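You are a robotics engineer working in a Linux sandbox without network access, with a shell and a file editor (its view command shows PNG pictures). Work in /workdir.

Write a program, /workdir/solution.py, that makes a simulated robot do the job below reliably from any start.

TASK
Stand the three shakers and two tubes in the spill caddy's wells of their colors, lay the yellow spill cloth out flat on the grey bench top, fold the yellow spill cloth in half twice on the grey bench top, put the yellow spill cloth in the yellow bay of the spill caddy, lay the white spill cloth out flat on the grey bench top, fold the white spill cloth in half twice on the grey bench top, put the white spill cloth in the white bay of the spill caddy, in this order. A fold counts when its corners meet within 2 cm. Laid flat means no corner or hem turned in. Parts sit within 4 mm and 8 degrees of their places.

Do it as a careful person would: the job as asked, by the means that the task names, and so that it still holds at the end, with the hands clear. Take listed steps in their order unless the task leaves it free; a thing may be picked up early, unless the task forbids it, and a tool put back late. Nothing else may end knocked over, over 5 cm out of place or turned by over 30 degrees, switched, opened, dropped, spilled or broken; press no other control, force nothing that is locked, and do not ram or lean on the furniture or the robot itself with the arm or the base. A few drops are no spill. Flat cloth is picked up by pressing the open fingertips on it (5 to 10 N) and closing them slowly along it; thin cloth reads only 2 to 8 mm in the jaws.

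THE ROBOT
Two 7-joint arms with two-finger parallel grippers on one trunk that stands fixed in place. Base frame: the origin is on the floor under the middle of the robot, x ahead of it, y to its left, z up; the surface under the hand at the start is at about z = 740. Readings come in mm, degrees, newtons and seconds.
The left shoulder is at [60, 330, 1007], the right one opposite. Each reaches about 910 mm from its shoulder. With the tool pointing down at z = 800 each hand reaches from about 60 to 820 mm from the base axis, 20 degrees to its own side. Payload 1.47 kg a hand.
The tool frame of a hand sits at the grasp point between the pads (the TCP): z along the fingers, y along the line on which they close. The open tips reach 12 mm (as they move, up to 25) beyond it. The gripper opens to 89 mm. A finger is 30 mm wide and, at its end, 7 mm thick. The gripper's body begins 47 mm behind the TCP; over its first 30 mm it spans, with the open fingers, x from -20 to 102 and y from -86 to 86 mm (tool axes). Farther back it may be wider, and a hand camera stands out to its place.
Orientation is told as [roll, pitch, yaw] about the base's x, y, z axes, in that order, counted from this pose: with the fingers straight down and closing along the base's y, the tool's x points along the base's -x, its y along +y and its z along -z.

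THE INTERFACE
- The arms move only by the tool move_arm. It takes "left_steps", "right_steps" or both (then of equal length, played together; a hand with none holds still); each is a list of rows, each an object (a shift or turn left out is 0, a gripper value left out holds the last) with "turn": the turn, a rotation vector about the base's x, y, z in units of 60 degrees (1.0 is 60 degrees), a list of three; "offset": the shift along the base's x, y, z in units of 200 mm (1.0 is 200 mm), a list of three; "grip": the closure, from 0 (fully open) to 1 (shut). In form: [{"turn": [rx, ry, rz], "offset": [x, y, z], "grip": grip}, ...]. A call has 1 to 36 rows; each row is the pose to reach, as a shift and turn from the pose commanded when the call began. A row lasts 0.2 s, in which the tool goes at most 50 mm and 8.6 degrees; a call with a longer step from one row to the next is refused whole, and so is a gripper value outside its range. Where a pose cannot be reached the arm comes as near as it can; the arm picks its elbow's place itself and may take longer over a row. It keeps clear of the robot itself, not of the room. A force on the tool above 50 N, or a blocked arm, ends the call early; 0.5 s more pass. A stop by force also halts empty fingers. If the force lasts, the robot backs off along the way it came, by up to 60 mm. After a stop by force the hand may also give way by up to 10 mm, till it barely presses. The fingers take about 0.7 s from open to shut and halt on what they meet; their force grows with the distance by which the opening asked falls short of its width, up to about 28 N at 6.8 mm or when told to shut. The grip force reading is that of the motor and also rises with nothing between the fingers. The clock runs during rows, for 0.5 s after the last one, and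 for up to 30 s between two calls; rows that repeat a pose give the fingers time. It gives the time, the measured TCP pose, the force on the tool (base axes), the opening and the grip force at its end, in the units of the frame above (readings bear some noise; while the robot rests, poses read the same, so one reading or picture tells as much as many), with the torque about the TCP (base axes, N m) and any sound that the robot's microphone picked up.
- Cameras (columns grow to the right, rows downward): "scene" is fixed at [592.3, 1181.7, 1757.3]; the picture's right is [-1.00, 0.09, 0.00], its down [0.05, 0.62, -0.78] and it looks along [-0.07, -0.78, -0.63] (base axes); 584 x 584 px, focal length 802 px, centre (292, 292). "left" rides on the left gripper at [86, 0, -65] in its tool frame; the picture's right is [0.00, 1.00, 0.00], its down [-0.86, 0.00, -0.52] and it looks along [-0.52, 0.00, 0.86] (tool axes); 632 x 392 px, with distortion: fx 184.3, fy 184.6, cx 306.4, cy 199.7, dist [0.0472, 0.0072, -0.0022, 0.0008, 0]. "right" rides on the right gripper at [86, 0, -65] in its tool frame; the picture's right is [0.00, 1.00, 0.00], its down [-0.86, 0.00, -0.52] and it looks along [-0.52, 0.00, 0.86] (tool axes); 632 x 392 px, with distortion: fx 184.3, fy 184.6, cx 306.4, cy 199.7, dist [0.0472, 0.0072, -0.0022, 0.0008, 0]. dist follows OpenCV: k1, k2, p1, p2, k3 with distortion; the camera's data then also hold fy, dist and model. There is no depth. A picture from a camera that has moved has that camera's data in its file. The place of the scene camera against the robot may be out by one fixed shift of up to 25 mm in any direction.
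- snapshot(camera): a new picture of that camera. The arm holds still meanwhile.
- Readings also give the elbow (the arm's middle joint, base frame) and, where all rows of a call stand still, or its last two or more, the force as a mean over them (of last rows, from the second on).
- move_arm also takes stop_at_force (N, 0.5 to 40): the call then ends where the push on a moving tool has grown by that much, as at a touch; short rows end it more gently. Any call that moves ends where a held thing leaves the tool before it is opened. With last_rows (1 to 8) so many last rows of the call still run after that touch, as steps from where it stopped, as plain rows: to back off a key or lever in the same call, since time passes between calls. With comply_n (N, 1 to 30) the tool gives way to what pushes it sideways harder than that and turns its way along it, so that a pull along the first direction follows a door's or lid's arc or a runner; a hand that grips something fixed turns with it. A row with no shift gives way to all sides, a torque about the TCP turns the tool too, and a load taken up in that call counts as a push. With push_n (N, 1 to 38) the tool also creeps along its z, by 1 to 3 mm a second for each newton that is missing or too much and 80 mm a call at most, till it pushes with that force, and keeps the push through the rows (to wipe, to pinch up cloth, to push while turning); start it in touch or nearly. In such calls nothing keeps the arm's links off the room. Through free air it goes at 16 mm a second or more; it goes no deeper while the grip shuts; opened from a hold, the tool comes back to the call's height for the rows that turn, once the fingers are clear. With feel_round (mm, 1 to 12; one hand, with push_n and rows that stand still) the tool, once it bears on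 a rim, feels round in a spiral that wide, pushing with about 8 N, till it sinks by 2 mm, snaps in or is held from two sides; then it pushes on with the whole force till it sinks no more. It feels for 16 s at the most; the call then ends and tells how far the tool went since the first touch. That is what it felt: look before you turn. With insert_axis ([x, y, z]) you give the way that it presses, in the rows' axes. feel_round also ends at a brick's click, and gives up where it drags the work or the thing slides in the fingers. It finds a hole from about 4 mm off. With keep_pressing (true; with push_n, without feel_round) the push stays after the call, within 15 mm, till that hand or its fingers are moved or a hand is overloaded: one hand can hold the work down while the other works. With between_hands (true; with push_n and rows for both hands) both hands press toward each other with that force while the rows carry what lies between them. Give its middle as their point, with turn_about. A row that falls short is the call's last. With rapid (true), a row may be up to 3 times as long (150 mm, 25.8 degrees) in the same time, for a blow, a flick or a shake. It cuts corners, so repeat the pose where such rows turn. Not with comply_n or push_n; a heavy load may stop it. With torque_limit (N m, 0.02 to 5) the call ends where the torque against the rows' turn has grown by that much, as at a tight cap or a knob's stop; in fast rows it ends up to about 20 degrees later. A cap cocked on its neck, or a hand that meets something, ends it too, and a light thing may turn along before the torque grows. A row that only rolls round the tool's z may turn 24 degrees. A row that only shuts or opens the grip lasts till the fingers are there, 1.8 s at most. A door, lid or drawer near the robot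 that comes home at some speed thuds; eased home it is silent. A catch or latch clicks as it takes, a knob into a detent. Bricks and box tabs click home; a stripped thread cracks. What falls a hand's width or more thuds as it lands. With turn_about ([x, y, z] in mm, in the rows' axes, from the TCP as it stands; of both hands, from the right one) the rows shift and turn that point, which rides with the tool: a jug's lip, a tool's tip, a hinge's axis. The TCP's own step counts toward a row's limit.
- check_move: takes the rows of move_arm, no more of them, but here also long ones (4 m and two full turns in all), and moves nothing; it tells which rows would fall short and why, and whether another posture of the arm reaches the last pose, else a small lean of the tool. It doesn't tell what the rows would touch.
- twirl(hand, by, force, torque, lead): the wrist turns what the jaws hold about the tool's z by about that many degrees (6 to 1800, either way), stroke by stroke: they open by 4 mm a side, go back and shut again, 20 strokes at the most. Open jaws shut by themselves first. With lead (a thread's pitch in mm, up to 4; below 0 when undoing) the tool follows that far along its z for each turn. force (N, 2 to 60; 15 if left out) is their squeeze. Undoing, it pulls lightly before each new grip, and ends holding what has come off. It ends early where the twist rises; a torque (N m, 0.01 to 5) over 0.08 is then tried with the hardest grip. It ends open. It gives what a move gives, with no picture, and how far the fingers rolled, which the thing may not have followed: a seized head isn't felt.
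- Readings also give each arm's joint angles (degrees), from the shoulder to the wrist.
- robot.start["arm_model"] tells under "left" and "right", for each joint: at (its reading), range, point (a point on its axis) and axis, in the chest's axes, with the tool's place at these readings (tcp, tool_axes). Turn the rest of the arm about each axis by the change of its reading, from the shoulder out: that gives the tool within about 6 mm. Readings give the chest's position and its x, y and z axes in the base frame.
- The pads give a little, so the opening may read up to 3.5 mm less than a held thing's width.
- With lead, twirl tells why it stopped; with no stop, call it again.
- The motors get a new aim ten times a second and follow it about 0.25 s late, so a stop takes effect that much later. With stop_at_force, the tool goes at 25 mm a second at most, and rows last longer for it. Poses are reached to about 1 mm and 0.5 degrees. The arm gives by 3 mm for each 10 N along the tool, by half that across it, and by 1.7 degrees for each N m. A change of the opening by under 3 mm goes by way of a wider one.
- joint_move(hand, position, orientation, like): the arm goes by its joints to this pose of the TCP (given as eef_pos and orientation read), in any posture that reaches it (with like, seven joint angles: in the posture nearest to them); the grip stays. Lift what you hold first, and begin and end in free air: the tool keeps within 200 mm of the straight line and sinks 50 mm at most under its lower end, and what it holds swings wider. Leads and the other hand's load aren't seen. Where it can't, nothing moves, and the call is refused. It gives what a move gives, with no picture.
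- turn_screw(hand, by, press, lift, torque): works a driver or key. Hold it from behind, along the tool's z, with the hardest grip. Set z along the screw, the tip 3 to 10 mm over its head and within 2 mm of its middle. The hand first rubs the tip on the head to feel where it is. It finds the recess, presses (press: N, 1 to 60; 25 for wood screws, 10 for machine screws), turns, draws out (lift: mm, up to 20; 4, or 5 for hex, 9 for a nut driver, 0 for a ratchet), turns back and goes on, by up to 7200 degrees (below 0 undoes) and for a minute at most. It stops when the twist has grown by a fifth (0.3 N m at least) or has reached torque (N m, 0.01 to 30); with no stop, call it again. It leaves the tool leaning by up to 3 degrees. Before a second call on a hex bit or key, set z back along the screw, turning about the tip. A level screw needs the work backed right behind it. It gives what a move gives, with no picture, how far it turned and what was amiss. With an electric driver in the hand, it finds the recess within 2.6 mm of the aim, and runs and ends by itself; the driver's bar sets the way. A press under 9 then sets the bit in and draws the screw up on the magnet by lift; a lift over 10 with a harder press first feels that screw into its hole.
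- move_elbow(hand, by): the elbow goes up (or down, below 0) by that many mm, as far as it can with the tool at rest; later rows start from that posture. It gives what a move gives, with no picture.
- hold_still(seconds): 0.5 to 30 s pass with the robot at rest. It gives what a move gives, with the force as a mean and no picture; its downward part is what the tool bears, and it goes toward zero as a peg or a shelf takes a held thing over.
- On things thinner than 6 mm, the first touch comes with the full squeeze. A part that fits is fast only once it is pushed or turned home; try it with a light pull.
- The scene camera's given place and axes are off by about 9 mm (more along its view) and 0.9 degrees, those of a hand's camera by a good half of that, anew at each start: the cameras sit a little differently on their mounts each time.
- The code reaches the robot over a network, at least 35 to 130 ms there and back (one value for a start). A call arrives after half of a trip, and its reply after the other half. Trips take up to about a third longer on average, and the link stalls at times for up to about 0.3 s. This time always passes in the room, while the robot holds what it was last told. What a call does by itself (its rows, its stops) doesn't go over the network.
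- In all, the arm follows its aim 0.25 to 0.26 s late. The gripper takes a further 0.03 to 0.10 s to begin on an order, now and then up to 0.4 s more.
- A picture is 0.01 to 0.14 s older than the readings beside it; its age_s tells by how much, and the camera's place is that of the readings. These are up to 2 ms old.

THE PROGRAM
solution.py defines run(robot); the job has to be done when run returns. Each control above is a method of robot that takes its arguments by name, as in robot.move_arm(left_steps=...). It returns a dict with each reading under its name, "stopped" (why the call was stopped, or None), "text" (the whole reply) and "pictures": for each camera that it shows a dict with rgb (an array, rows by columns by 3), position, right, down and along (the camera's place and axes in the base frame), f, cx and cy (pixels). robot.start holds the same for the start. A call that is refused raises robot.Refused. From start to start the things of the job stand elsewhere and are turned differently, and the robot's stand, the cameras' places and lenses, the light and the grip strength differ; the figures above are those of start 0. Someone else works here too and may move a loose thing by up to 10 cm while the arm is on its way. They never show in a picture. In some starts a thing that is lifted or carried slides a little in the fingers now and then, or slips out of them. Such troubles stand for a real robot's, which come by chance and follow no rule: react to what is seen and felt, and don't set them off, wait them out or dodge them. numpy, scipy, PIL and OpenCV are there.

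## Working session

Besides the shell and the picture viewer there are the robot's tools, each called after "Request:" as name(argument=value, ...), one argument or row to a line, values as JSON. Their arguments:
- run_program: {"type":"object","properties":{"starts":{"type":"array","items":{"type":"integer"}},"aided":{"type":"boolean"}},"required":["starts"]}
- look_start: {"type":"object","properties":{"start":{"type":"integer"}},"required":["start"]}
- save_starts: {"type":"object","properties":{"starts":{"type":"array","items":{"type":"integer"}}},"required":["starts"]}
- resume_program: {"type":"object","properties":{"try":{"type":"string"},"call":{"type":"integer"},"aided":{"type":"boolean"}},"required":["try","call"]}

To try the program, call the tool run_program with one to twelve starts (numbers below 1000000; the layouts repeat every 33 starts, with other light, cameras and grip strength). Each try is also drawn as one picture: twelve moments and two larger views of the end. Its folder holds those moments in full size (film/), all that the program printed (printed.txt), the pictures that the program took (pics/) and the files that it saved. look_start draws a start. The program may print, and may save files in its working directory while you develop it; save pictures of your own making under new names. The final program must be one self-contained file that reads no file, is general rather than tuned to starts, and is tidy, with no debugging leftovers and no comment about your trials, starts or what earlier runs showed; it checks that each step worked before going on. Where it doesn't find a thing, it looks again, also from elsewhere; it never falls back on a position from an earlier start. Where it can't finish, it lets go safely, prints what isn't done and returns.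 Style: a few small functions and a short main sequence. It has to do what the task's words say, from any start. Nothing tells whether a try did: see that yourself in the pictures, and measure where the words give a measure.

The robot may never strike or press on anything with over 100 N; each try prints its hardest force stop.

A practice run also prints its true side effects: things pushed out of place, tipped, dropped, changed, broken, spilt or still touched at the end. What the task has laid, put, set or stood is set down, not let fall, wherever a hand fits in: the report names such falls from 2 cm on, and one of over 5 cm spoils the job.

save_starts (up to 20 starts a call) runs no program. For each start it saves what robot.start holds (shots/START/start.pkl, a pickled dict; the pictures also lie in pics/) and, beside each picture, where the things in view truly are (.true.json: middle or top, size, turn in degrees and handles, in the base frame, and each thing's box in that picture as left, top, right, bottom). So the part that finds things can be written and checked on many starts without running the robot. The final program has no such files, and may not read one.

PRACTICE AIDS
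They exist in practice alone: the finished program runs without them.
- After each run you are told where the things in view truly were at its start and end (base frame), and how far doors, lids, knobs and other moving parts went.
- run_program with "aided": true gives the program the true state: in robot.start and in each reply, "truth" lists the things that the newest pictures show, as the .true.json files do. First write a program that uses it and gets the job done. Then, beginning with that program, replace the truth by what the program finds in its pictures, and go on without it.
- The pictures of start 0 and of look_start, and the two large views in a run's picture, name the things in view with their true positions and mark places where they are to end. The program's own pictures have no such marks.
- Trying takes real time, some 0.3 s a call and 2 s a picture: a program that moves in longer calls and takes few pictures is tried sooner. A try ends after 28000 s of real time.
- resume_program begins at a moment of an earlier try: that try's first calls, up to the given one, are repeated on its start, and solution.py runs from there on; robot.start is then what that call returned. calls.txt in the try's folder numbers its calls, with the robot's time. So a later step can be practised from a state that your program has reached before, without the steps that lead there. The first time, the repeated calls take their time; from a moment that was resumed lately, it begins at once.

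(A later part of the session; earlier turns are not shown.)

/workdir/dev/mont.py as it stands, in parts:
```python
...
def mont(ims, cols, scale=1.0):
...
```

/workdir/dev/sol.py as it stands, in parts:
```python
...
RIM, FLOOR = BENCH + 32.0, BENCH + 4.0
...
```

```bash
cd /workdir; for d in runs/022_*; do echo "== $d"; grep -E "^(zone|STOWED|ALL DONE|Stopped|Traceback|KeyError|INBAY|CADDY|REFUSED|GAP|SEE|RIM|[A-Za-z]*Error)" $d/log.txt | python3 -c "
import sys,re
o=[]
for l in sys.stdin:
    w=l.split()
    if w[0]=='SEE':
        m=re.search(r'side (\S+) box (\S+) (\S+)',l); t=w[3]
        o.append(f'{t[0]}{float(m[1]):.0f}' if t in('lay','drag','slide','first') else f'[{w[1]}:{t} {float(m[2]):.0f}x{float(m[3]):.0f}]')
    elif w[0]=='GAP': o.append(f'g({w[5]},{w[6]})')
    elif w[0]=='RIM': o.append(f'r{w[3]}')
    elif w[0]=='zone': o.append('\n  '+w[1]+(' L' if l.strip().endswith(' 1.]') else ' R'))
    elif w[0]=='INBAY': o.append('INBAY'+w[1])
    else: o.append(l.strip()[:150])
print(' '.join(o))
"; done
```

```text
== runs/022_start198

  yellow R f149 s170 l170 l162 l192 l197 l242 l241 l240 l239 [10:fold1 256x128] g(-1.3,-1.3) g(4.7,-2.5) r7.9 [11:fold2 135x128] g(10.1,7.7) r18.5 INBAYTrue g(11.9,11.3) STOWED yellow 
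  white R f149 s160 l159 l228 l242 [17:fold1 253x130] g(-1.3,-0.1) g(5.9,-0.1) r14.7 [18:fold2 131x126] g(17.3,5.3) [19:fold2 130x127] d182 d183 l218 l236 l242 [25:fold1 258x130] g(-1.9,-0.7) g(10.7,-1.3) r8.3 [26:fold2 132x128] g(13.7,5.3) r16.4 INBAYTrue g(10.7,9.5) STOWED white ALL DONE
== runs/022_start199

  yellow R f148 s208 l242 [3:fold1 257x128] g(-2.5,0.5) g(7.7,-1.3) r8.9 [4:fold2 136x128] g(7.7,4.1) r17.4 INBAYTrue g(27.5,2.3) 
  yellow R Stopped, because the yellow cloth was not found. Not done: the yellow cloth, the white cloth.
== runs/022_start202

  yellow L f149 s169 l158 l189 l239 l241 [6:fold1 253x146] [7:fold1 254x144] l196 l238 l242 [11:fold1 273x126] [12:fold1 273x127] l184 l177 l234 l242 [17:fold1 259x131] g(-1.3,-1.3) g(8.3,-1.3) r9.9 [18:fold2 138x133] g(29.9,-1.9) [19:fold2 138x133] d174 l197 l237 l240 [24:fold1 270x124] [25:fold1 270x124] l244 [27:fold1 262x128] g(-2.5,-2.5) g(14.3,-2.5) [28:fold1 262x129] l244 [30:fold1 260x130] g(-1.9,-2.5) g(10.7,-1.3) r8.4 [31:fold2 138x129] g(11.3,10.7) r17.8 INBAYTrue g(20.9,15.5) 
  yellow L f172 l196 l239 l238 l240 [37:fold1 253x130] g(-0.7,-1.9) g(-0.1,-1.9) r11.6 [38:fold2 133x132] g(30.5,1.7) [39:fold2 133x132] d165 l164 l180 l190 l239 l244 [46:fold1 259x131] g(-1.3,-0.1) g(7.7,-1.9) r8.3 [47:fold2 139x133] g(16.7,8.3) [48:fold2 139x133] d174 l220 l244 [52:fold1 255x129] g(-1.9,-1.9) g(3.5,-0.7) r7.9 [53:fold2 136x129] g(11.3,5.3) r18.8 INBAYTrue g(24.5,3.5) 
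  yellow L f156 d160 d163 l183 l234 l241 [60:fold1 266x126] g(0.5,4.7) g(23.9,-2.5) [61:fold1 265x126] l243 [63:fold1 261x129] g(-1.3,-1.3) g(10.1,-2.5) r8.6 [64:fold2 136x130] g(5.3,5.3) r21.0 INBAYTrue g(14.3,10.1) STOWED yellow 
  white L f162 s168 l233 l244 [69:fold1 257x130] g(-1.3,-0.7) g(7.1,0.5) r8.8 [70:fold2 133x133] g(13.7,4.7) r16.2 INBAYTrue Traceback (most recent call last): KeyError: 'time is up' Traceback (most recent call last): KeyError: 'time is up'
== runs/022_start203

  yellow R f151 s240 l243 [3:fold1 256x128] g(-0.7,-0.7) g(4.1,-1.9) r8.5 [4:fold2 134x128] g(10.1,5.9) r16.8 INBAYTrue g(16.1,4.1) STOWED yellow 
  white R f141 s165 l161 l240 l244 [10:fold1 251x128] g(-1.3,-1.9) g(52.1,-4.9) [11:fold1 251x128] l170 l172 l174 l183 l177 l188 l182 l193 l241 [21:fold1 252x132] g(-1.9,1.1) g(3.5,-0.7) r7.7 [22:fold2 134x126] g(10.1,2.3) r18.0 INBAYTrue g(6.5,4.7) STOWED white ALL DONE
== runs/022_start204

  yellow R f146 s213 l243 [3:fold1 256x128] g(-1.9,-0.1) g(4.7,-0.1) r11.1 [4:fold2 134x129] g(12.5,1.7) r18.4 INBAYTrue g(24.5,16.7) 
  yellow R f177 l243 [7:fold1 256x129] g(-2.5,-0.7) g(10.1,-1.9) r9.4 [8:fold2 134x129] g(14.9,7.7) [9:fold2 134x129] d182 d168 l201 l239 l241 [15:fold1 252x128] g(-3.1,-1.9) g(34.7,-3.1) [16:fold1 254x128] l174 l169 l173 l165 l176 l178 l207 l242 [25:fold1 255x127] g(-1.9,-1.9) g(47.3,-9.7) [26:fold1 255x126] l169 l168 l167 l171 l171 l167 l171 l168 l172 l176 l174 l222 l240 l240 l239 l243 l242 [44:fold1 258x130] g(-3.1,-1.3) g(11.3,-1.9) r7.6 [45:fold2 142x129] g(39.5,2.9) [46:fold2 142x130] d174 l174 l167 l176 l189 l242 l240 [54:fold1 273x128] [55:fold1 273x129] l242 [57:fold1 257x128] g(-2.5,-1.9) g(42.5,-6.1) [58:fold1 258x128] l174 l168 l171 l169 l168 l167 l175 l166 l173 l191 l242 [70:fold1 255x129] g(-3.1,-2.5) g(7.1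,-2.5) r7.9 [71:fold2 134x128] g(14.9,3.5) r14.6 Traceback (most recent call last): KeyError: 'time is up' Traceback (most recent call last): KeyError: 'time is up'
== runs/022_start207

  yellow L f153 s216 l239 l233 l243 [5:fold1 256x127] g(-1.3,-1.9) g(4.1,-2.5) r15.5 [6:fold2 134x129] g(24.5,-1.9) [7:fold2 134x130] d179 l232 l242 [11:fold1 260x131] g(-1.9,-0.7) g(11.3,-1.9) r7.7 [12:fold2 138x132] g(32.3,13.1) [13:fold2 138x131] d175 l194 l185 l182 l166 l238 l239 l239 l231 l233 l241 l232 l242 l241 l241 [29:fold1 252x127] g(-1.3,-1.9) g(2.9,-0.7) r15.1 [30:fold2 132x129] g(20.9,0.5) [31:fold2 132x129] d157 l176 l204 l237 l242 [37:fold1 258x130] g(-1.3,-1.9) g(8.3,-1.9) r7.3 [38:fold2 135x129] g(11.3,0.5) r15.3 INBAYTrue g(8.3,8.9) STOWED yellow 
  white L f152 s169 l164 d141 l185 l216 l243 [46:fold1 257x128] g(0.5,-0.7) g(7.1,-0.1) r8.3 [47:fold2 130x125] g(13.1,3.5) r18.5 INBAYTrue g(15.5,-0.1) STOWED white ALL DONE
== runs/022_start210

  yellow R f155 s168 l168 l128 s140 d161 l161 d153 l162 l203 l243 [11:fold1 256x128] g(-3.1,-1.9) g(7.7,-0.7) r8.8 [12:fold2 132x129] g(15.5,-0.1) r18.4 INBAYTrue g(22.7,2.3) 
  yellow R Stopped, because the yellow cloth was not found. Not done: the yellow cloth, the white cloth.
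== runs/022_start215

  yellow L f146 s210 l239 l243 [4:fold1 256x129] g(-1.3,-1.9) g(3.5,-2.5) r9.8 [5:fold2 132x130] g(17.9,1.7) [6:fold2 132x131] d187 l214 l217 l244 [11:fold1 256x129] g(-0.7,-1.3) g(6.5,-0.7) r8.9 [12:fold2 134x132] g(16.1,2.9) r16.8 INBAYTrue g(17.9,4.1) STOWED yellow 
  white L f139 s169 d166 l153 l159 l174 l170 l167 l164 l146 l159 l158 l177 l167 l216 l234 l239 l239 l240 l244 [33:fold1 256x129] g(0.5,1.7) g(1.7,-0.1) r8.8 [34:fold2 134x126] g(14.3,3.5) r19.3 INBAYTrue g(25.1,4.7) 
  white L f158 l166 l176 l207 l235 l240 l241 [42:fold1 255x129] g(0.5,1.1) g(2.3,-1.3) r8.8 [43:fold2 133x128] g(18.5,3.5) [44:fold2 133x129] d167 l210 l242 l242 l242 l245 [51:fold1 260x129] g(-0.7,-0.1) g(10.1,-0.7) r8.9 [52:fold2 136x132] g(28.1,14.3) [53:fold2 138x130] d162 l192 l228 l210 l218 l227 l244 [61:fold1 259x131] g(-0.7,-1.3) g(6.5,-1.3) r8.9 [62:fold2 132x130] g(21.5,17.9) [63:fold2 133x129] d151 l166 l171 l172 l176 l168 l172 l225 l239 l240 [74:fold1 261x131] g(-1.3,-0.7) g(9.5,-0.7) r9.1 [75:fold2 137x130] g(38.9,20.9) [76:fold2 136x130] Traceback (most recent call last): KeyError: 'time is up' Traceback (most recent call last): KeyError: 'time is up'
== runs/022_start217

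  yellow L f144 s168 l152 l145 l152 s159 l168 l205 l242 l242 [10:fold1 254x128] g(-1.9,-1.9) g(2.3,-0.1) r15.4 [11:fold2 135x129] g(23.3,1.7) [12:fold2 134x129] d168 l236 l242 [16:fold1 258x129] g(-1.9,-1.9) g(8.9,-1.9) r8.9 [17:fold2 137x131] g(13.1,5.3) r15.8 INBAYTrue g(10.1,13.1) STOWED yellow 
  white L f131 s158 d163 l158 l154 l139 l138 d145 d151 l160 l168 l177 l217 l242 [32:fold1 255x130] g(0.5,-1.9) g(7.7,-0.7) r8.5 [33:fold2 132x129] g(22.1,7.1) [34:fold2 132x128] d179 l196 l213 l243 [39:fold1 257x129] g(-2.5,-1.9) g(5.3,-1.3) r8.2 [40:fold2 135x128] g(13.1,5.3) r15.1 INBAYTrue g(10.1,8.3) STOWED white ALL DONE
== runs/022_start221

  yellow R f153 s240 [2:fold1 251x130] g(-0.7,-1.3) g(-0.7,-0.1) r11.0 [3:fold2 133x130] g(14.3,7.1) r16.3 INBAYTrue g(20.9,13.7) 
  yellow R f161 l165 l174 l229 l241 [9:fold1 271x128] [10:fold1 271x128] l243 [12:fold1 258x131] g(-3.1,-1.3) g(10.7,-0.7) r8.6 [13:fold2 135x129] g(9.5,7.1) r16.6 INBAYTrue g(3.5,11.9) STOWED yellow 
  white R f142 s162 l242 [17:fold1 254x129] g(-1.9,-2.5) g(2.3,-1.3) r15.4 [18:fold2 132x127] g(16.7,0.5) [19:fold2 132x126] d153 l158 l152 l164 l170 s211 l211 l242 [28:fold1 257x131] g(-3.1,-0.1) g(10.1,-0.1) r8.1 [29:fold2 133x126] g(13.1,7.1) r17.8 CADDY MOVED? INBAYTrue g(14.9,9.5) STOWED white ALL DONE
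== runs/022_start222

  yellow L f148 s152 s209 l228 l242 [5:fold1 258x128] g(-1.3,-2.5) g(9.5,-1.9) r8.3 [6:fold2 135x131] g(11.9,5.9) r15.2 INBAYTrue g(5.9,12.5) STOWED yellow 
  white L f139 s165 l238 l243 [11:fold1 267x126] [12:fold1 266x125] l154 l169 l165 l153 l196 l214 l222 l240 l241 [22:fold1 252x130] g(-1.9,-1.9) g(0.5,-0.7) r15.4 [23:fold2 131x129] g(28.1,2.9) [24:fold2 130x129] d158 l174 l177 l194 l197 l239 l245 [32:fold1 255x129] g(-1.3,-1.9) g(5.3,-0.7) r8.3 [33:fold2 132x128] g(16.7,5.3) [34:fold2 132x127] d174 l233 l232 l245 [39:fold1 255x130] g(-0.1,-1.3) g(3.5,-1.3) r9.5 [40:fold2 132x128] g(17.9,4.1) [41:fold2 133x127] d156 l173 l172 l236 l244 [47:fold1 257x127] g(-1.9,-1.9) g(5.3,0.5) r8.5 [48:fold2 134x127] g(12.5,7.1) r21.1 INBAYTrue g(15.5,5.3) STOWED white ALL DONE
== runs/022_start226

  yellow L f149 s219 l241 [3:fold1 270x129] [4:fold1 269x130] l173 l183 l165 l193 l240 l242 [11:fold1 257x128] g(-0.7,0.5) g(5.9,-0.7) r8.5 [12:fold2 138x128] g(11.3,2.9) r18.7 INBAYTrue g(18.5,7.7) 
  yellow L f125 d186 l209 l243 [17:fold1 255x130] g(-0.7,-0.1) g(4.1,-2.5) r9.1 [18:fold2 132x129] g(14.9,2.9) r19.0 INBAYTrue g(22.1,0.5) 
  yellow L f148 l160 l187 l215 l241 [24:fold1 259x130] g(-2.5,-2.5) g(8.9,-1.3) r8.9 [25:fold2 133x130] g(3.5,5.9) r21.0 INBAYTrue g(8.9,14.3) STOWED yellow 
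  white L f144 s166 l159 d160 d147 l216 l229 l228 l228 l226 l242 [37:fold1 255x130] g(-0.1,-0.7) g(3.5,-1.3) r10.1 [38:fold2 132x128] g(13.7,4.7) r15.7 INBAYTrue g(19.7,15.5) 
  white L f165 l226 l241 [42:fold1 253x129] g(0.5,-1.3) g(1.1,-0.1) r13.1 [43:fold2 134x132] g(35.9,2.3) [44:fold2 133x131] d153 l141 l142 s155 l156 l176 d199 l240 l235 l241 [55:fold1 255x128] g(-1.9,-0.7) g(20.3,-0.7) [56:fold1 255x128] l170 l173 l168 l179 l177 l216 l239 l239 l242 l239 l236 l243 Traceback (most recent call last): KeyError: 'time is up' Traceback (most recent call last): KeyError: 'time is up'
```

```bash
cd /workdir; cat > dev/sum.py <<'EOF'
import sys,re,glob
for d in sorted(sum([glob.glob(f'/workdir/runs/{a}*') for a in sys.argv[1:]],[])):
    o=[]; t=''
    for l in open(d+'/log.txt'):
        w=l.split()
        m=re.search(r' t=([\d.]+) rt=(\d+)',l)
        if m: t=f't={float(m[1]):.0f} rt={m[2]}'
        if not w or not re.match(r'(zone|STOWED|ALL DONE|Stopped|Traceback|KeyError|INBAY|CADDY|REFUSED|GAP|SEE|RIM|NOTE|[A-Za-z]*Error)',l): continue
        if w[0]=='SEE':
            m=re.search(r'side (\S+) box (\S+) (\S+)',l); k=w[3]
            o.append(f'{k[0]}{float(m[1]):.0f}' if k in('lay','drag','slide','first') else f'[{w[1]}:{k} {float(m[2]):.0f}x{float(m[3]):.0f}]')
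        elif w[0]=='GAP': o.append(f'g({float(w[5]):.0f},{float(w[6]):.0f})')
        elif w[0]=='RIM': o.append(f'r{float(w[3]):.0f}')
        elif w[0]=='zone': o.append('\n  '+w[1]+(' L' if l.strip().endswith(' 1.]') else ' R'))
        elif w[0]=='INBAY': o.append('BAY'+w[1][0])
        else: o.append(l.strip()[:110])
    print('==',d.split('/')[-1],t,' '.join(o))
EOF
ls runs/022_start198 | head -80 | tr '\n' ' '; cat dev/rows.py; sed -n 1,20p dev/devx.py; cat dev/mont.py
```

```text
calls.txt film film.png log.txt o_00_yellow.png o_01_yellow.png o_02_yellow.png o_03_yellow.png o_04_yellow.png o_05_yellow.png o_06_yellow.png o_07_yellow.png o_08_yellow.png o_09_yellow.png o_10_yellow.png o_11_yellow.png o_12_white.png o_13_white.png o_14_white.png o_15_white.png o_16_white.png o_17_white.png o_18_white.png o_19_white.png o_20_white.png o_21_white.png o_22_white.png o_23_white.png o_24_white.png o_25_white.png o_26_white.png pics printed.txt s_00_fold1.png s_01_fold1.png s_02_fold2.png s_03_view.png s_04_bay.png s_05_fold1.png s_06_fold1.png s_07_fold2.png s_08_fold1.png s_09_fold1.png s_10_fold2.png s_11_view.png s_12_bay.png solution.py """rows.py run scale start:first-last ... : s_ pictures side by side, one row each"""
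import sys,glob,cv2,numpy as np
run,scale=sys.argv[1],float(sys.argv[2]); rows=[]
for a in sys.argv[3:]:
    ims=[]
    for part in a.split('+'):
        s,r=part.split(':'); idx=[k for q in r.split(',') for k in range(int(q.split('-')[0]),int(q.split('-')[-1])+1)]
        ims+=[cv2.imread(f) for k in idx for f in glob.glob(f'/workdir/runs/{run}_start{s}/s_{k:02d}_*.png')]
    ims=[cv2.resize(i,None,fx=scale,fy=scale,interpolation=cv2.INTER_CUBIC) for i in ims]; H=max(i.shape[0] for i in ims)
    r=np.hstack([np.pad(i,((0,H-i.shape[0]),(0,2),(0,0))) for i in ims]); cv2.putText(r,a,(2,H-5),0,.5,(255,255,255),1); rows.append(r)
W=max(r.shape[1] for r in rows); cv2.imwrite('/workdir/dev/view/a.png',np.vstack([np.pad(r,((0,2),(0,W-r.shape[1]),(0,0))) for r in rows]))
from sol import *
import glob
def save(im,tag): cv2.imwrite(f's_{len(glob.glob("s_*.png")):02d}_{tag}.png',np.ascontiguousarray(im))
def u8(rgb): return np.clip(rgb,0,255).astype('u1')[...,::-1].copy()
def text(im,t,y=11): cv2.putText(im,t,(2,y),0,.38,(0,0,220),1); return im
def own(rig,hand,tag):
    v=rig.look(hand); save(text(cv2.resize(u8(v.rgb[20:330,96:536]),None,fx=.5,fy=.5,interpolation=cv2.INTER_AREA),tag),'own'+tag); return True
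def free(view,grid,corner):
    im=u8(view.sample(grid.at(BENCH+8))[0])
    if corner is not None: cv2.circle(im,tuple(int(v) for v in ((corner-grid.low)/grid.step)[::-1]),2,(255,0,0),-1)
    save(im[::-1,::-1][40:200,:160],'free')
def side_pose(room,corner,face,along):
    best=[]; ob=room.obstacles(None)
    for h in HANDS:
        for sw in (0,15,-15,30,-30):
            f=towards(heading(face)+sw); xy=corner-20*f-12*along; p=pose(xy,BENCH+62,wrist_turn(h,xy,heading(f)),-45*f)
            if way_slack(h,[p,at_height(p,860)])>0 and room.clearance(p,FULL_OPEN,ob)>6: best.append((abs(sw)+10*(h==LEFT),h,p))
    return min(best,key=lambda b:b[0])[1:] if best else (None,None)
def side(rig,room,corner,face,along,tag,name):
    """rectified low view of the side that faces `face`; the corner is on the right"""
import sys, numpy as np, cv2
def mont(ims, cols, scale=1.0):
    ims=[cv2.resize(i,None,fx=scale,fy=scale,interpolation=cv2.INTER_AREA if scale<1 else cv2.INTER_CUBIC) if scale!=1 else i for i in ims]
    h=max(i.shape[0] for i in ims); w=max(i.shape[1] for i in ims)
    rows=(len(ims)+cols-1)//cols
    out=np.zeros((rows*h,cols*w,3),np.uint8)
    for k,i in enumerate(ims):
        if i.ndim==2: i=cv2.cvtColor(i,cv2.COLOR_GRAY2BGR)
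        out[k//cols*h:k//cols*h+i.shape[0],k%cols*w:k%cols*w+i.shape[1]]=i
    return out
if __name__=='__main__':
    out,cols,scale=sys.argv[1],int(sys.argv[2]),float(sys.argv[3])
    ims=[]
    for f in sys.argv[4:]:
        i=cv2.imread(f); cv2.putText(i,f[-28:],(4,16),0,0.5,(0,0,255),1); ims.append(i)
    cv2.imwrite(out,mont(ims,cols,scale))
```

View /workdir/runs/022_start198/film.png

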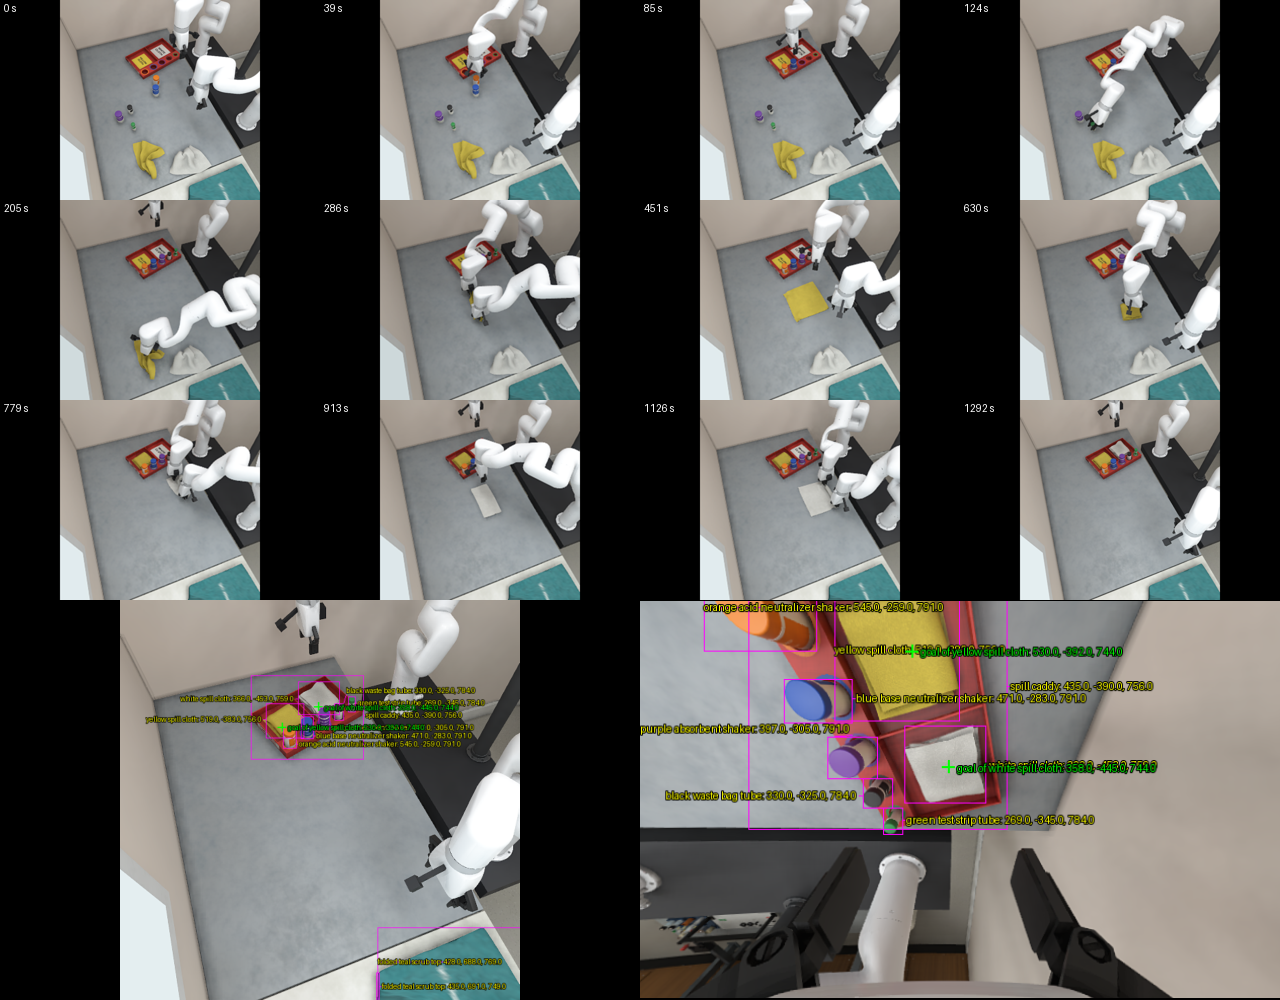

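```bash
cd /workdir; cat > dev/bays.py <<'EOF'
"""bays.py run scale starts...: for each stow: pack close-up, bay view, bay close-up"""
import sys,glob,cv2,numpy as np
sys.path.insert(0,'/workdir/dev'); from mont import mont
run,scale=sys.argv[1],float(sys.argv[2]); T=[]
for s in sys.argv[3:]:
    F=sorted(glob.glob(f'/workdir/runs/{run}_start{s}/s_*.png'),key=lambda f:int(f.split('/s_')[1].split('_')[0]))
    for i,f in enumerate(F):
        if f.endswith('_bay.png'):
            a,b,c=(cv2.imread(x) for x in F[i-2:i+1]); l=np.vstack([cv2.resize(x,(130,130)) for x in (a,c)]); im=np.hstack([l,cv2.resize(b,(260,260))])
            cv2.putText(im,f'{s}:{i}',(135,12),0,.45,(255,255,255),1); T.append(im)
cv2.imwrite('/workdir/dev/view/a.png',mont(T,4,scale)); print(len(T))
EOF
python3 dev/bays.py 022 1.1 198 199 202 203 204 207 210 215
```

```text
14
```

View /workdir/dev/view/a.png

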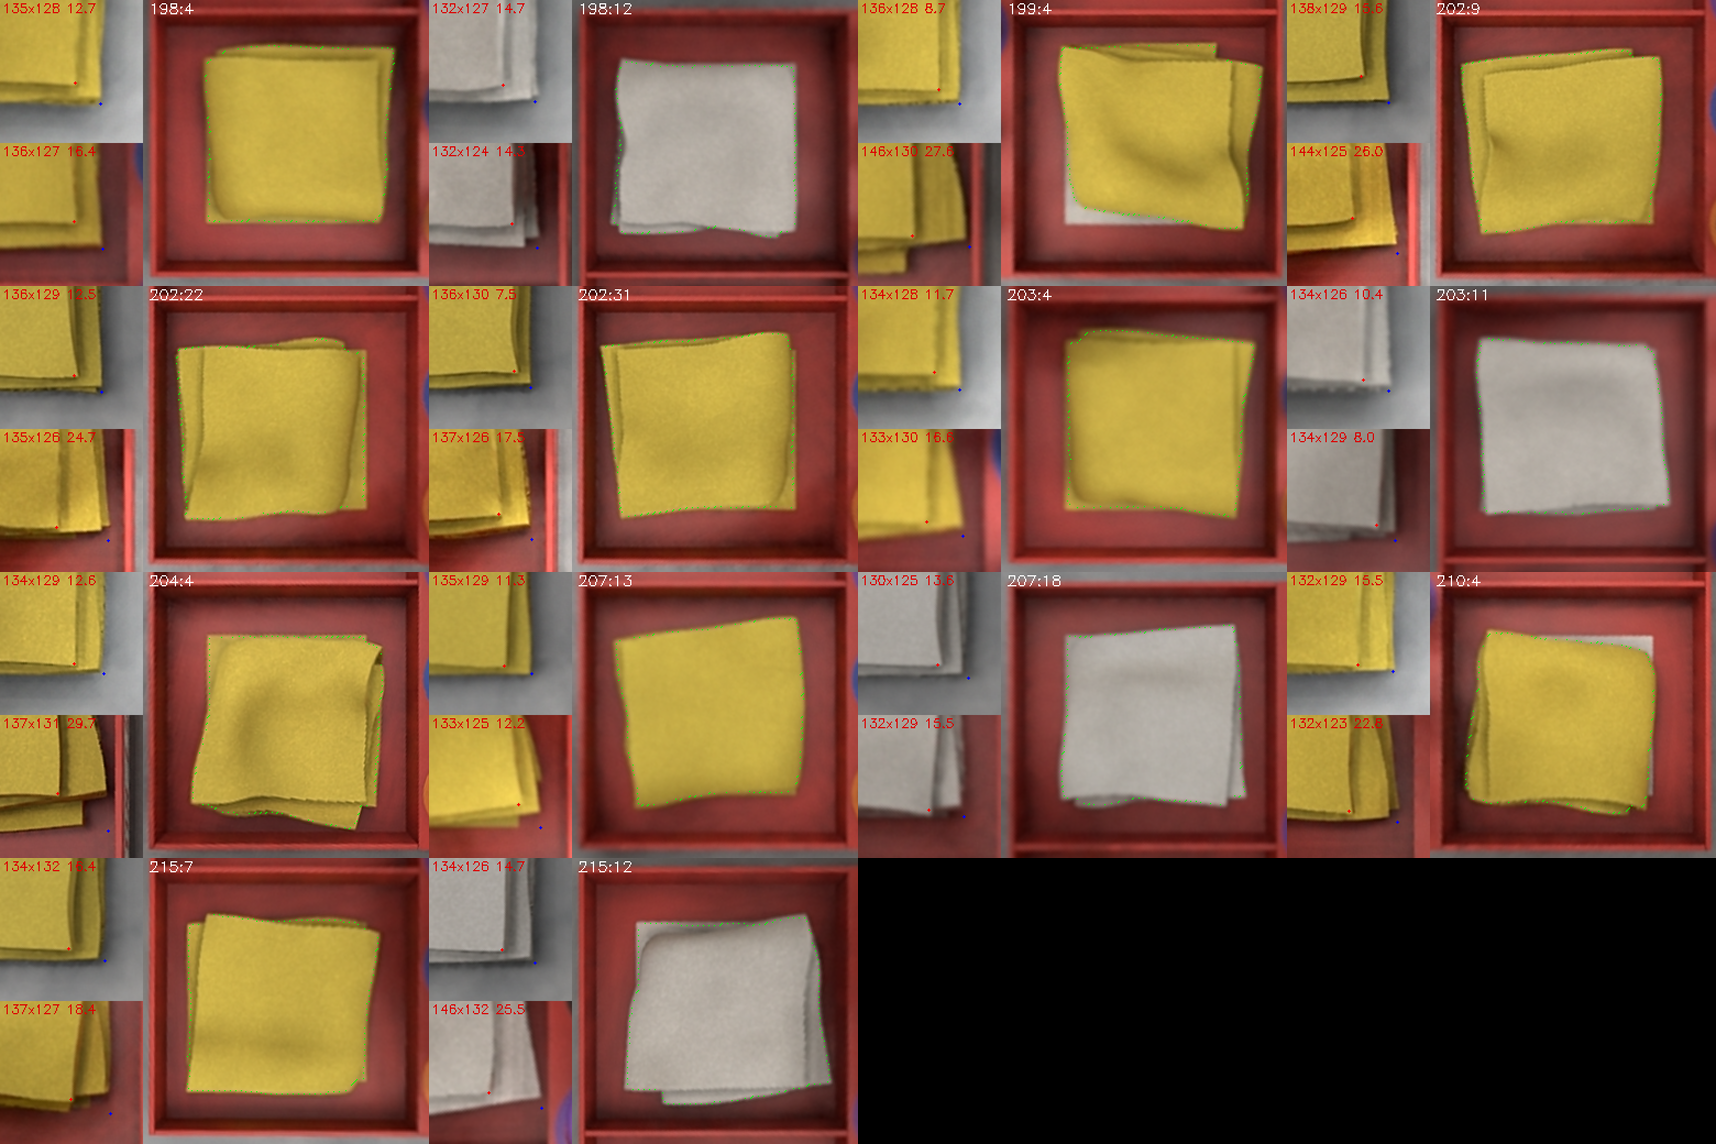

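```bash
cd /workdir; python3 dev/bays.py 022 1.1 217 221 222 226; for s in 199 210 221; do grep -n -E "^(bench|well|bay|CADDY)" runs/022_start$s/log.txt | tail -4 | cut -c1-200; done; grep -n -E "TEXT" runs/022_start199/log.txt | sort -k3 | cut -c1-200 | awk '{$1="";print}' | sort | uniq -c | sort -rn | head
```

```text
11
72:well orange [ 654.9 -515.5] -0.24585797255559177 [ 487.1 -545.2   67.4]
89:well blue [ 582.1 -485.8] -0.6636946960693298 [ 486.4 -545.7   67.5]
106:well green [ 386.4 -404.1] -0.4279598313798019 [ 486.  -545.1   67.4]
232:bay -90 -1.9921070672135852 (array([-0.4, -0.9]), array([ 0.9, -0.4])) [ 446.1 -578.3  866.    67.5    0.    -0. ]
71:well purple [ 432.  -504.3] -0.27373926605106225 [ 491.8 -575.2  122.7]
93:well green [ 318.8 -576.9] 0.16804155145397845 [ 491.4 -575.1  122.8]
110:well orange [ 562.7 -420. ] 1.9962339508127491 [ 491.8 -575.   122.8]
390:bay -90 -1.9452553995341293 (array([-0.5,  0.8]), array([-0.8, -0.5])) [ 369.2 -670.9  866.3  -57.2    0.    -0. ]
244:bay 90 -0.4385726529174935 (array([1., 0.]), array([-0.,  1.])) [ 741.1 -411.7  866.8    0.1    9.8   -2.2]
467:bay 90 -0.44011399267955464 (array([1., 0.]), array([-0.,  1.])) [ 738.5 -412.4  866.1    1.4    9.8   -2.2]
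821:CADDY MOVED?
824:bay -90 -1.9646618649961145 (array([ 0., -1.]), array([1., 0.])) [ 613.9 -494.1  863.8   90.     0.     0. ]
     79  TEXT stops so far: 1, the hardest at 50 N
     13  TEXT right hand out of reach, approached as far as the arm can: row 1
      8  TEXT stopped in row 1 (right hand): the held thing left the tool; the commanded pose is now the measured one
      3  TEXT left hand out of reach, approached as far as the arm can: row 1
      2  TEXT stopped in row 3 (right hand): the force on the tool changed by as much as was asked; the commanded pose now lies on the row's line, as far along as the tool got
      2  TEXT stopped in row 12 (right hand): the force on the tool changed by as much as was asked; the commanded pose now lies on the row's line, as far along as the tool got
      2  TEXT stopped in row 11 (right hand): the force on the tool changed by as much as was asked; the commanded pose now lies on the row's line, as far along as the tool got
      1  TEXT stopped in row 5 (right hand): the force on the tool passed its limit at 50 N (the readings are from after the stop); the commanded pose is now the measured one
      1  TEXT stopped in row 3 (left hand): the force on the tool changed by as much as was asked; the commanded pose now lies on the row's line, as far along as the tool got
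      1  TEXT stopped in row 10 (right hand): the force on the tool changed by as much as was asked; the commanded pose now lies on the row's line, as far along as the tool got
```

View /workdir/dev/view/a.png

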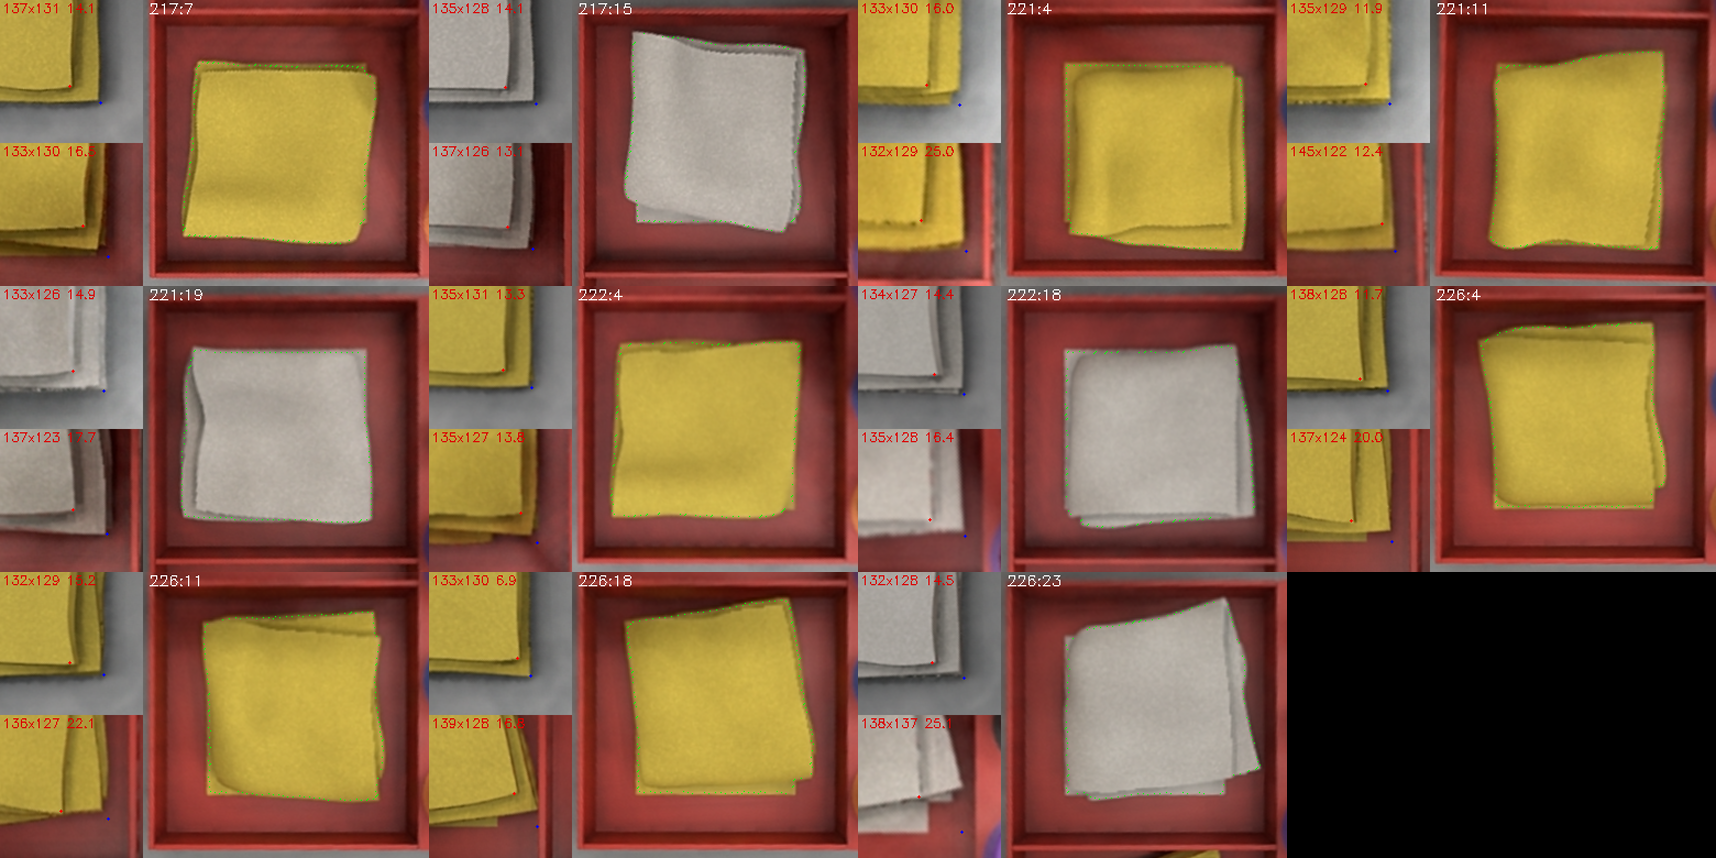

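```bash
cd /workdir; grep -n -E "passed its limit" runs/022_start199/log.txt; n=$(grep -n -E "passed its limit" runs/022_start199/log.txt | cut -d: -f1); sed -n "$((n-9)),$((n+8))p" runs/022_start199/log.txt | cut -c1-260; echo; for d in runs/022_*; do echo $d $(grep -c "out of reach" $d/log.txt) $(grep -c "left the tool" $d/log.txt) $(grep -c "blocked" $d/log.txt); done
```

```text
258:   TEXT stopped in row 5 (right hand): the force on the tool passed its limit at 50 N (the readings are from after the stop); the commanded pose is now the measured one
   #196 t=373.5 rt=478  {'stop_at_force': 5} R4 [574.7, -585.2, 777.9] [0.0, 0.0, 153.9] F[0.5, -0.2, 0.8] w49.6 g0.2 J[-27, 34, 1, 103, -1, 43, 0] E[250, -427, 1220]
   #197 t=375.9 rt=480  {'push_n': 7} R6 [574.6, -584.8, 768.3] [0.0, 0.0, 153.8] F[-4.0, 0.5, 7.6] w0.0 g16.7 J[-27, 35, 1, 103, -1, 42, 0] E[246, -428, 1214]
PINCH 50.0 7 [0.0]
   #198 t=376.8 rt=481   R1 [574.8, -584.8, 781.9] [0.0, 0.2, 153.8] F[0.0, 0.9, 0.8] w0.0 g17.8 J[-27, 33, 1, 103, -1, 44, 0] E[242, -424, 1223]
   TEXT stopped in row 1 (right hand): the held thing left the tool; the commanded pose is now the measured one
   #199 t=377.8 rt=482   R2 [573.4, -584.5, 799.1] [-0.4, -0.1, 153.9] F[0.3, -0.2, 0.0] w64.1 g0.0 J[-27, 32, 1, 103, 0, 46, 0] E[237, -420, 1230]
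   #200 t=379.2 rt=483  {'stop_at_force': 5} R4 [573.6, -584.4, 777.2] [0.0, 0.1, 153.8] F[-0.5, 1.2, 0.4] w63.8 g0.0 J[-27, 34, 1, 103, 0, 43, 0] E[243, -425, 1221]
   #201 t=381.5 rt=485  {'push_n': 10} R6 [575.0, -585.1, 768.3] [0.0, 0.0, 153.7] F[-0.3, 1.0, 2.5] w0.0 g17.2 J[-27, 35, 0, 103, 0, 42, 0] E[248, -424, 1216]
   TEXT stops so far: 1, the hardest at 50 N
   TEXT stopped in row 5 (right hand): the force on the tool passed its limit at 50 N (the readings are from after the stop); the commanded pose is now the measured one
PINCH 64.0 10 [0.0]
   #202 t=382.4 rt=486   R1 [576.0, -584.8, 787.2] [0.0, 0.2, 153.7] F[0.4, 0.7, 1.4] w0.0 g18.0 J[-27, 33, 0, 102, 0, 44, 0] E[242, -420, 1228]
   TEXT stops so far: 1, the hardest at 50 N
   TEXT stopped in row 1 (right hand): the held thing left the tool; the commanded pose is now the measured one
   #203 t=383.6 rt=487   R1 [576.0, -584.8, 787.0] [0.0, 0.1, 153.7] F[0.1, -0.8, 0.0] w50.4 g0.0 J[-27, 33, 0, 102, 0, 44, 0] E[242, -420, 1228]
   TEXT stops so far: 1, the hardest at 50 N
   #204 t=385.3 rt=488   R6 [575.4, -584.9, 919.8] [0.0, 0.1, 153.7] F[-0.2, -0.1, -0.8] w50.0 g0.1 J[-26, 22, 0, 96, 0, 62, 0] E[202, -400, 1257]
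   TEXT stops so far: 1, the hardest at 50 N

runs/022_start198 46 1 0
runs/022_start199 16 8 0
runs/022_start202 43 1 0
runs/022_start203 29 0 0
runs/022_start204 50 1 0
runs/022_start207 50 6 0
runs/022_start210 21 8 0
runs/022_start215 52 1 0
runs/022_start217 31 1 0
runs/022_start221 34 1 0
runs/022_start222 57 3 0
runs/022_start226 70 5 0
```

```bash
cd /workdir; python3 - <<'EOF'
import re,glob,collections
C=collections.Counter(); ex={}
for d in sorted(glob.glob('runs/022_*')):
    L=open(d+'/log.txt').read().split('\n'); last=''
    for i,l in enumerate(L):
        if l.startswith('   #'): last=l
        if 'out of reach' in l or 'left the tool' in l:
            k=re.sub(r'\d+','N',l.strip())[:60]+' | '+re.sub(r'#\d+ t=\S+ rt=\d+','',last).split('[')[0].strip()[:50]
            C[k]+=1; ex.setdefault(k,[]).append((d[-3:],i))
for k,n in C.most_common(16): print(n,k,ex[k][:2])
EOF
```

```text
301 TEXT left hand out of reach, approached as far as the arm ca | move_elbow {'hand': 'left', 'by': 150} L0 [('198', 2), ('198', 5)]
190 TEXT right hand out of reach, approached as far as the arm c | move_elbow {'hand': 'right', 'by': 150} R0 [('198', 24), ('198', 75)]
19 TEXT stopped in row N (right hand): the held thing left the  | R1 [('199', 252), ('199', 261)]
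8 TEXT stopped in row N (left hand): the held thing left the t | L1 [('204', 1003), ('207', 576)]
2 TEXT right hand out of reach, approached as far as the arm c | R9 [('198', 754), ('222', 1209)]
2 TEXT stopped in row N (right hand): the held thing left the  | R6 [('202', 92), ('222', 171)]
2 TEXT right hand out of reach, approached as far as the arm c | R6 [('202', 1573), ('203', 245)]
1 TEXT stopped in row N (right hand): the held thing left the  | L19 [('198', 249)]
1 TEXT left hand out of reach, approached as far as the arm ca | L16 [('202', 229)]
1 TEXT left hand out of reach, approached as far as the arm ca | L18 [('204', 951)]
1 TEXT right hand out of reach, approached as far as the arm c | R7 [('207', 1017)]
1 TEXT stopped in row N (left hand): the held thing left the t | L20 [('210', 176)]
1 TEXT stopped in row N (left hand): the held thing left the t | L7 [('210', 196)]
1 TEXT stopped in row N (left hand): the held thing left the t | L17 [('215', 286)]
1 TEXT stopped in row N (right hand): the held thing left the  | R15 [('221', 85)]
1 TEXT stopped in row N (left hand): the held thing left the t | L14 [('222', 221)]
```

```bash
cd /workdir; grep -n -A14 -E "^def (slide_top|pull_top)" dev/parts_016/*.py dev/lab016.py dev/devx.py dev/lab017.py 2>/dev/null | cut -d- -f3- | cut -c1-220 | head -70; ls runs | sed 's/_start.*//' | uniq | tr '\n' ' '; ls dev/sim; grep -h -E "^(PACK|TRY)" runs/016_start12[4-7]/log.txt | cut -c1-150 | head -50
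```

```text
dev/parts_016/80_fold.py:130:def slide_top(rig, pack, by):
    """Pins the lower layers' end with one finger, and slides the uppermost layer toward it with the other."""
    beside = pack.top - 24 * pack.hem
    reach = next((d for d in range(60) if pack.outline.depth(beside + d * pack.end) < 0), 0)
    hold = beside + (reach - 6) * pack.end
    hand, jaws = nearer_hand(hold), 52
    turn = easy_turn(rig, hand, hold, heading(pack.end))
    hover(rig, {hand: tips_at(hold - pack.end * jaws / 2, 0, turn)}, jaws)
    stance = press_evenly(rig, hand, hold, -pack.end, 3 * LAYER, -LAYER, turn, jaws, P.get("slideforce", 6))
    rig.fingers([hand], [*np.linspace(jaws, jaws - by, 1 + max(1, int(by / 4))), jaws - by, jaws - by], stance, push_n=P.get("slideforce", 6))
    P["own"](rig, hand, "slid")  #DEV
    withdraw(rig, [hand])


dev/parts_016/80_fold.py:144:def pull_top(rig, spot, way, by, layers):
    """Pinches the uppermost layer alone and draws it that way."""
    hand = nearer_hand(spot)
    p = tips_at(spot, layers * LAYER, easy_turn(rig, hand, spot, heading(way)))
    hover(rig, {hand: p})
    if pinch(rig, {hand: p}, force=6, still=-way):
        rig.move({hand: rig.aim[hand] + [*(by * way), 4, 0, 0, 0]}, step=6, settle=1)
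        P["own"](rig, hand, "pulled")  #DEV
        release(rig, [hand], still=-way)


def lift_pack(rig, hand, rim, out, reach, span, turn):
    """Takes all four layers by that rim and lifts till they hang; tells whether that worked."""
    if pinch_rim(rig, hand, rim, out, span, 4, turn):
        way = [tips_at(rim - out * (span + back), up, turn) for back, up in ((2, 45), (37, 2 * reach - span + 30))]
003 004 005 006 007 008 009 010 011 012 013 014 015 016 017 018 019 020 021 022 cl.py
e1.py
e2.py
e3.py
e4.py
m0.py
st.py
strips.pkl
PACK 4 yellow fold4 size 146.2 127.1 lag 53.6 37.4
PACK 6 yellow crease58+10 size 134.8 127.1 lag 30.8 15.2
PACK 8 yellow crease45+22 size 134.8 128.4 lag 23.6 9.2
PACK 13 yellow fold5 size 141.0 130.9 lag 54.8 20.6
PACK 15 yellow crease45+0 size 140.1 130.9 lag 40.4 13.4
PACK 17 yellow end48+25 size 138.4 129.6 lag 27.8 15.8
PACK 24 white fold0 size 137.5 127.3 lag 30.2 12.8
PACK 26 white pull size 133.1 128.3 lag 42.2 8.6
PACK 28 white slide size 129.6 129.4 lag 36.2 8.0
PACK 30 white crease32+0 size 133.0 126.5 lag 12.8 16.4
PACK 32 white crease58+10 size 130.1 128.7 lag 12.2 26.6
PACK 4 yellow fold5 size 136.9 132.1 lag 42.2 17.0
PACK 6 yellow pull size 135.3 134.4 lag 43.4 15.8
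PACK 8 yellow slide size 135.8 137.8 lag 41.6 15.8
PACK 10 yellow crease32+30 size 139.3 133.2 lag 43.4 12.8
PACK 12 yellow crease32+0 size 142.4 130.1 lag 53.0 6.8
PACK 17 yellow fold0 size 134.3 126.8 lag 29.0 20.6
PACK 19 yellow slide size 133.1 130.7 lag 30.8 11.6
PACK 21 yellow pull size 137.1 131.3 lag 54.2 10.4
PACK 23 yellow crease45+22 size 144.6 136.2 lag 39.2 8.0
PACK 25 yellow hem45+30 size 142.3 129.0 lag 32.6 18.8
PACK 32 white fold1 size 132.0 127.5 lag 47.6 14.6
PACK 34 white end48+25 size 143.0 129.3 lag 48.2 12.2
PACK 36 white crease32+30 size 151.5 128.0 lag -17.8 -17.8
PACK 4 yellow fold0 size 131.7 128.2 lag 30.8 9.8
PACK 6 yellow slide size 130.7 128.7 lag 27.8 5.6
PACK 8 yellow pull size 133.1 128.8 lag 29.0 5.6
PACK 10 yellow crease45+0 size 150.2 129.5 lag 36.2 3.8
PACK 12 yellow end48+25 size 146.2 128.2 lag 38.6 32.6
PACK 4 yellow fold1 size 136.0 130.6 lag 36.8 18.2
PACK 6 yellow slide size 135.7 131.1 lag 32.6 15.2
PACK 8 yellow pull size 135.5 128.6 lag 40.4 11.0
PACK 10 yellow crease45+22 size 140.0 134.4 lag 50.6 0.2
PACK 12 yellow hem45+30 size 145.8 136.3 lag 56.0 6.8
PACK 20 yellow fold3 size 252.8 126.0 lag 4.4 6.8
PACK 30 white fold3 size 128.7 129.2 lag 33.8 12.2
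PACK 32 white slide size 128.2 125.7 lag 36.2 14.0
PACK 34 white pull size 129.2 127.0 lag 27.8 5.0
PACK 36 white crease58+10 size 131.9 125.8 lag 26.0 6.8
PACK 38 white crease45+22 size 133.6 125.4 lag 24.8 8.6
```

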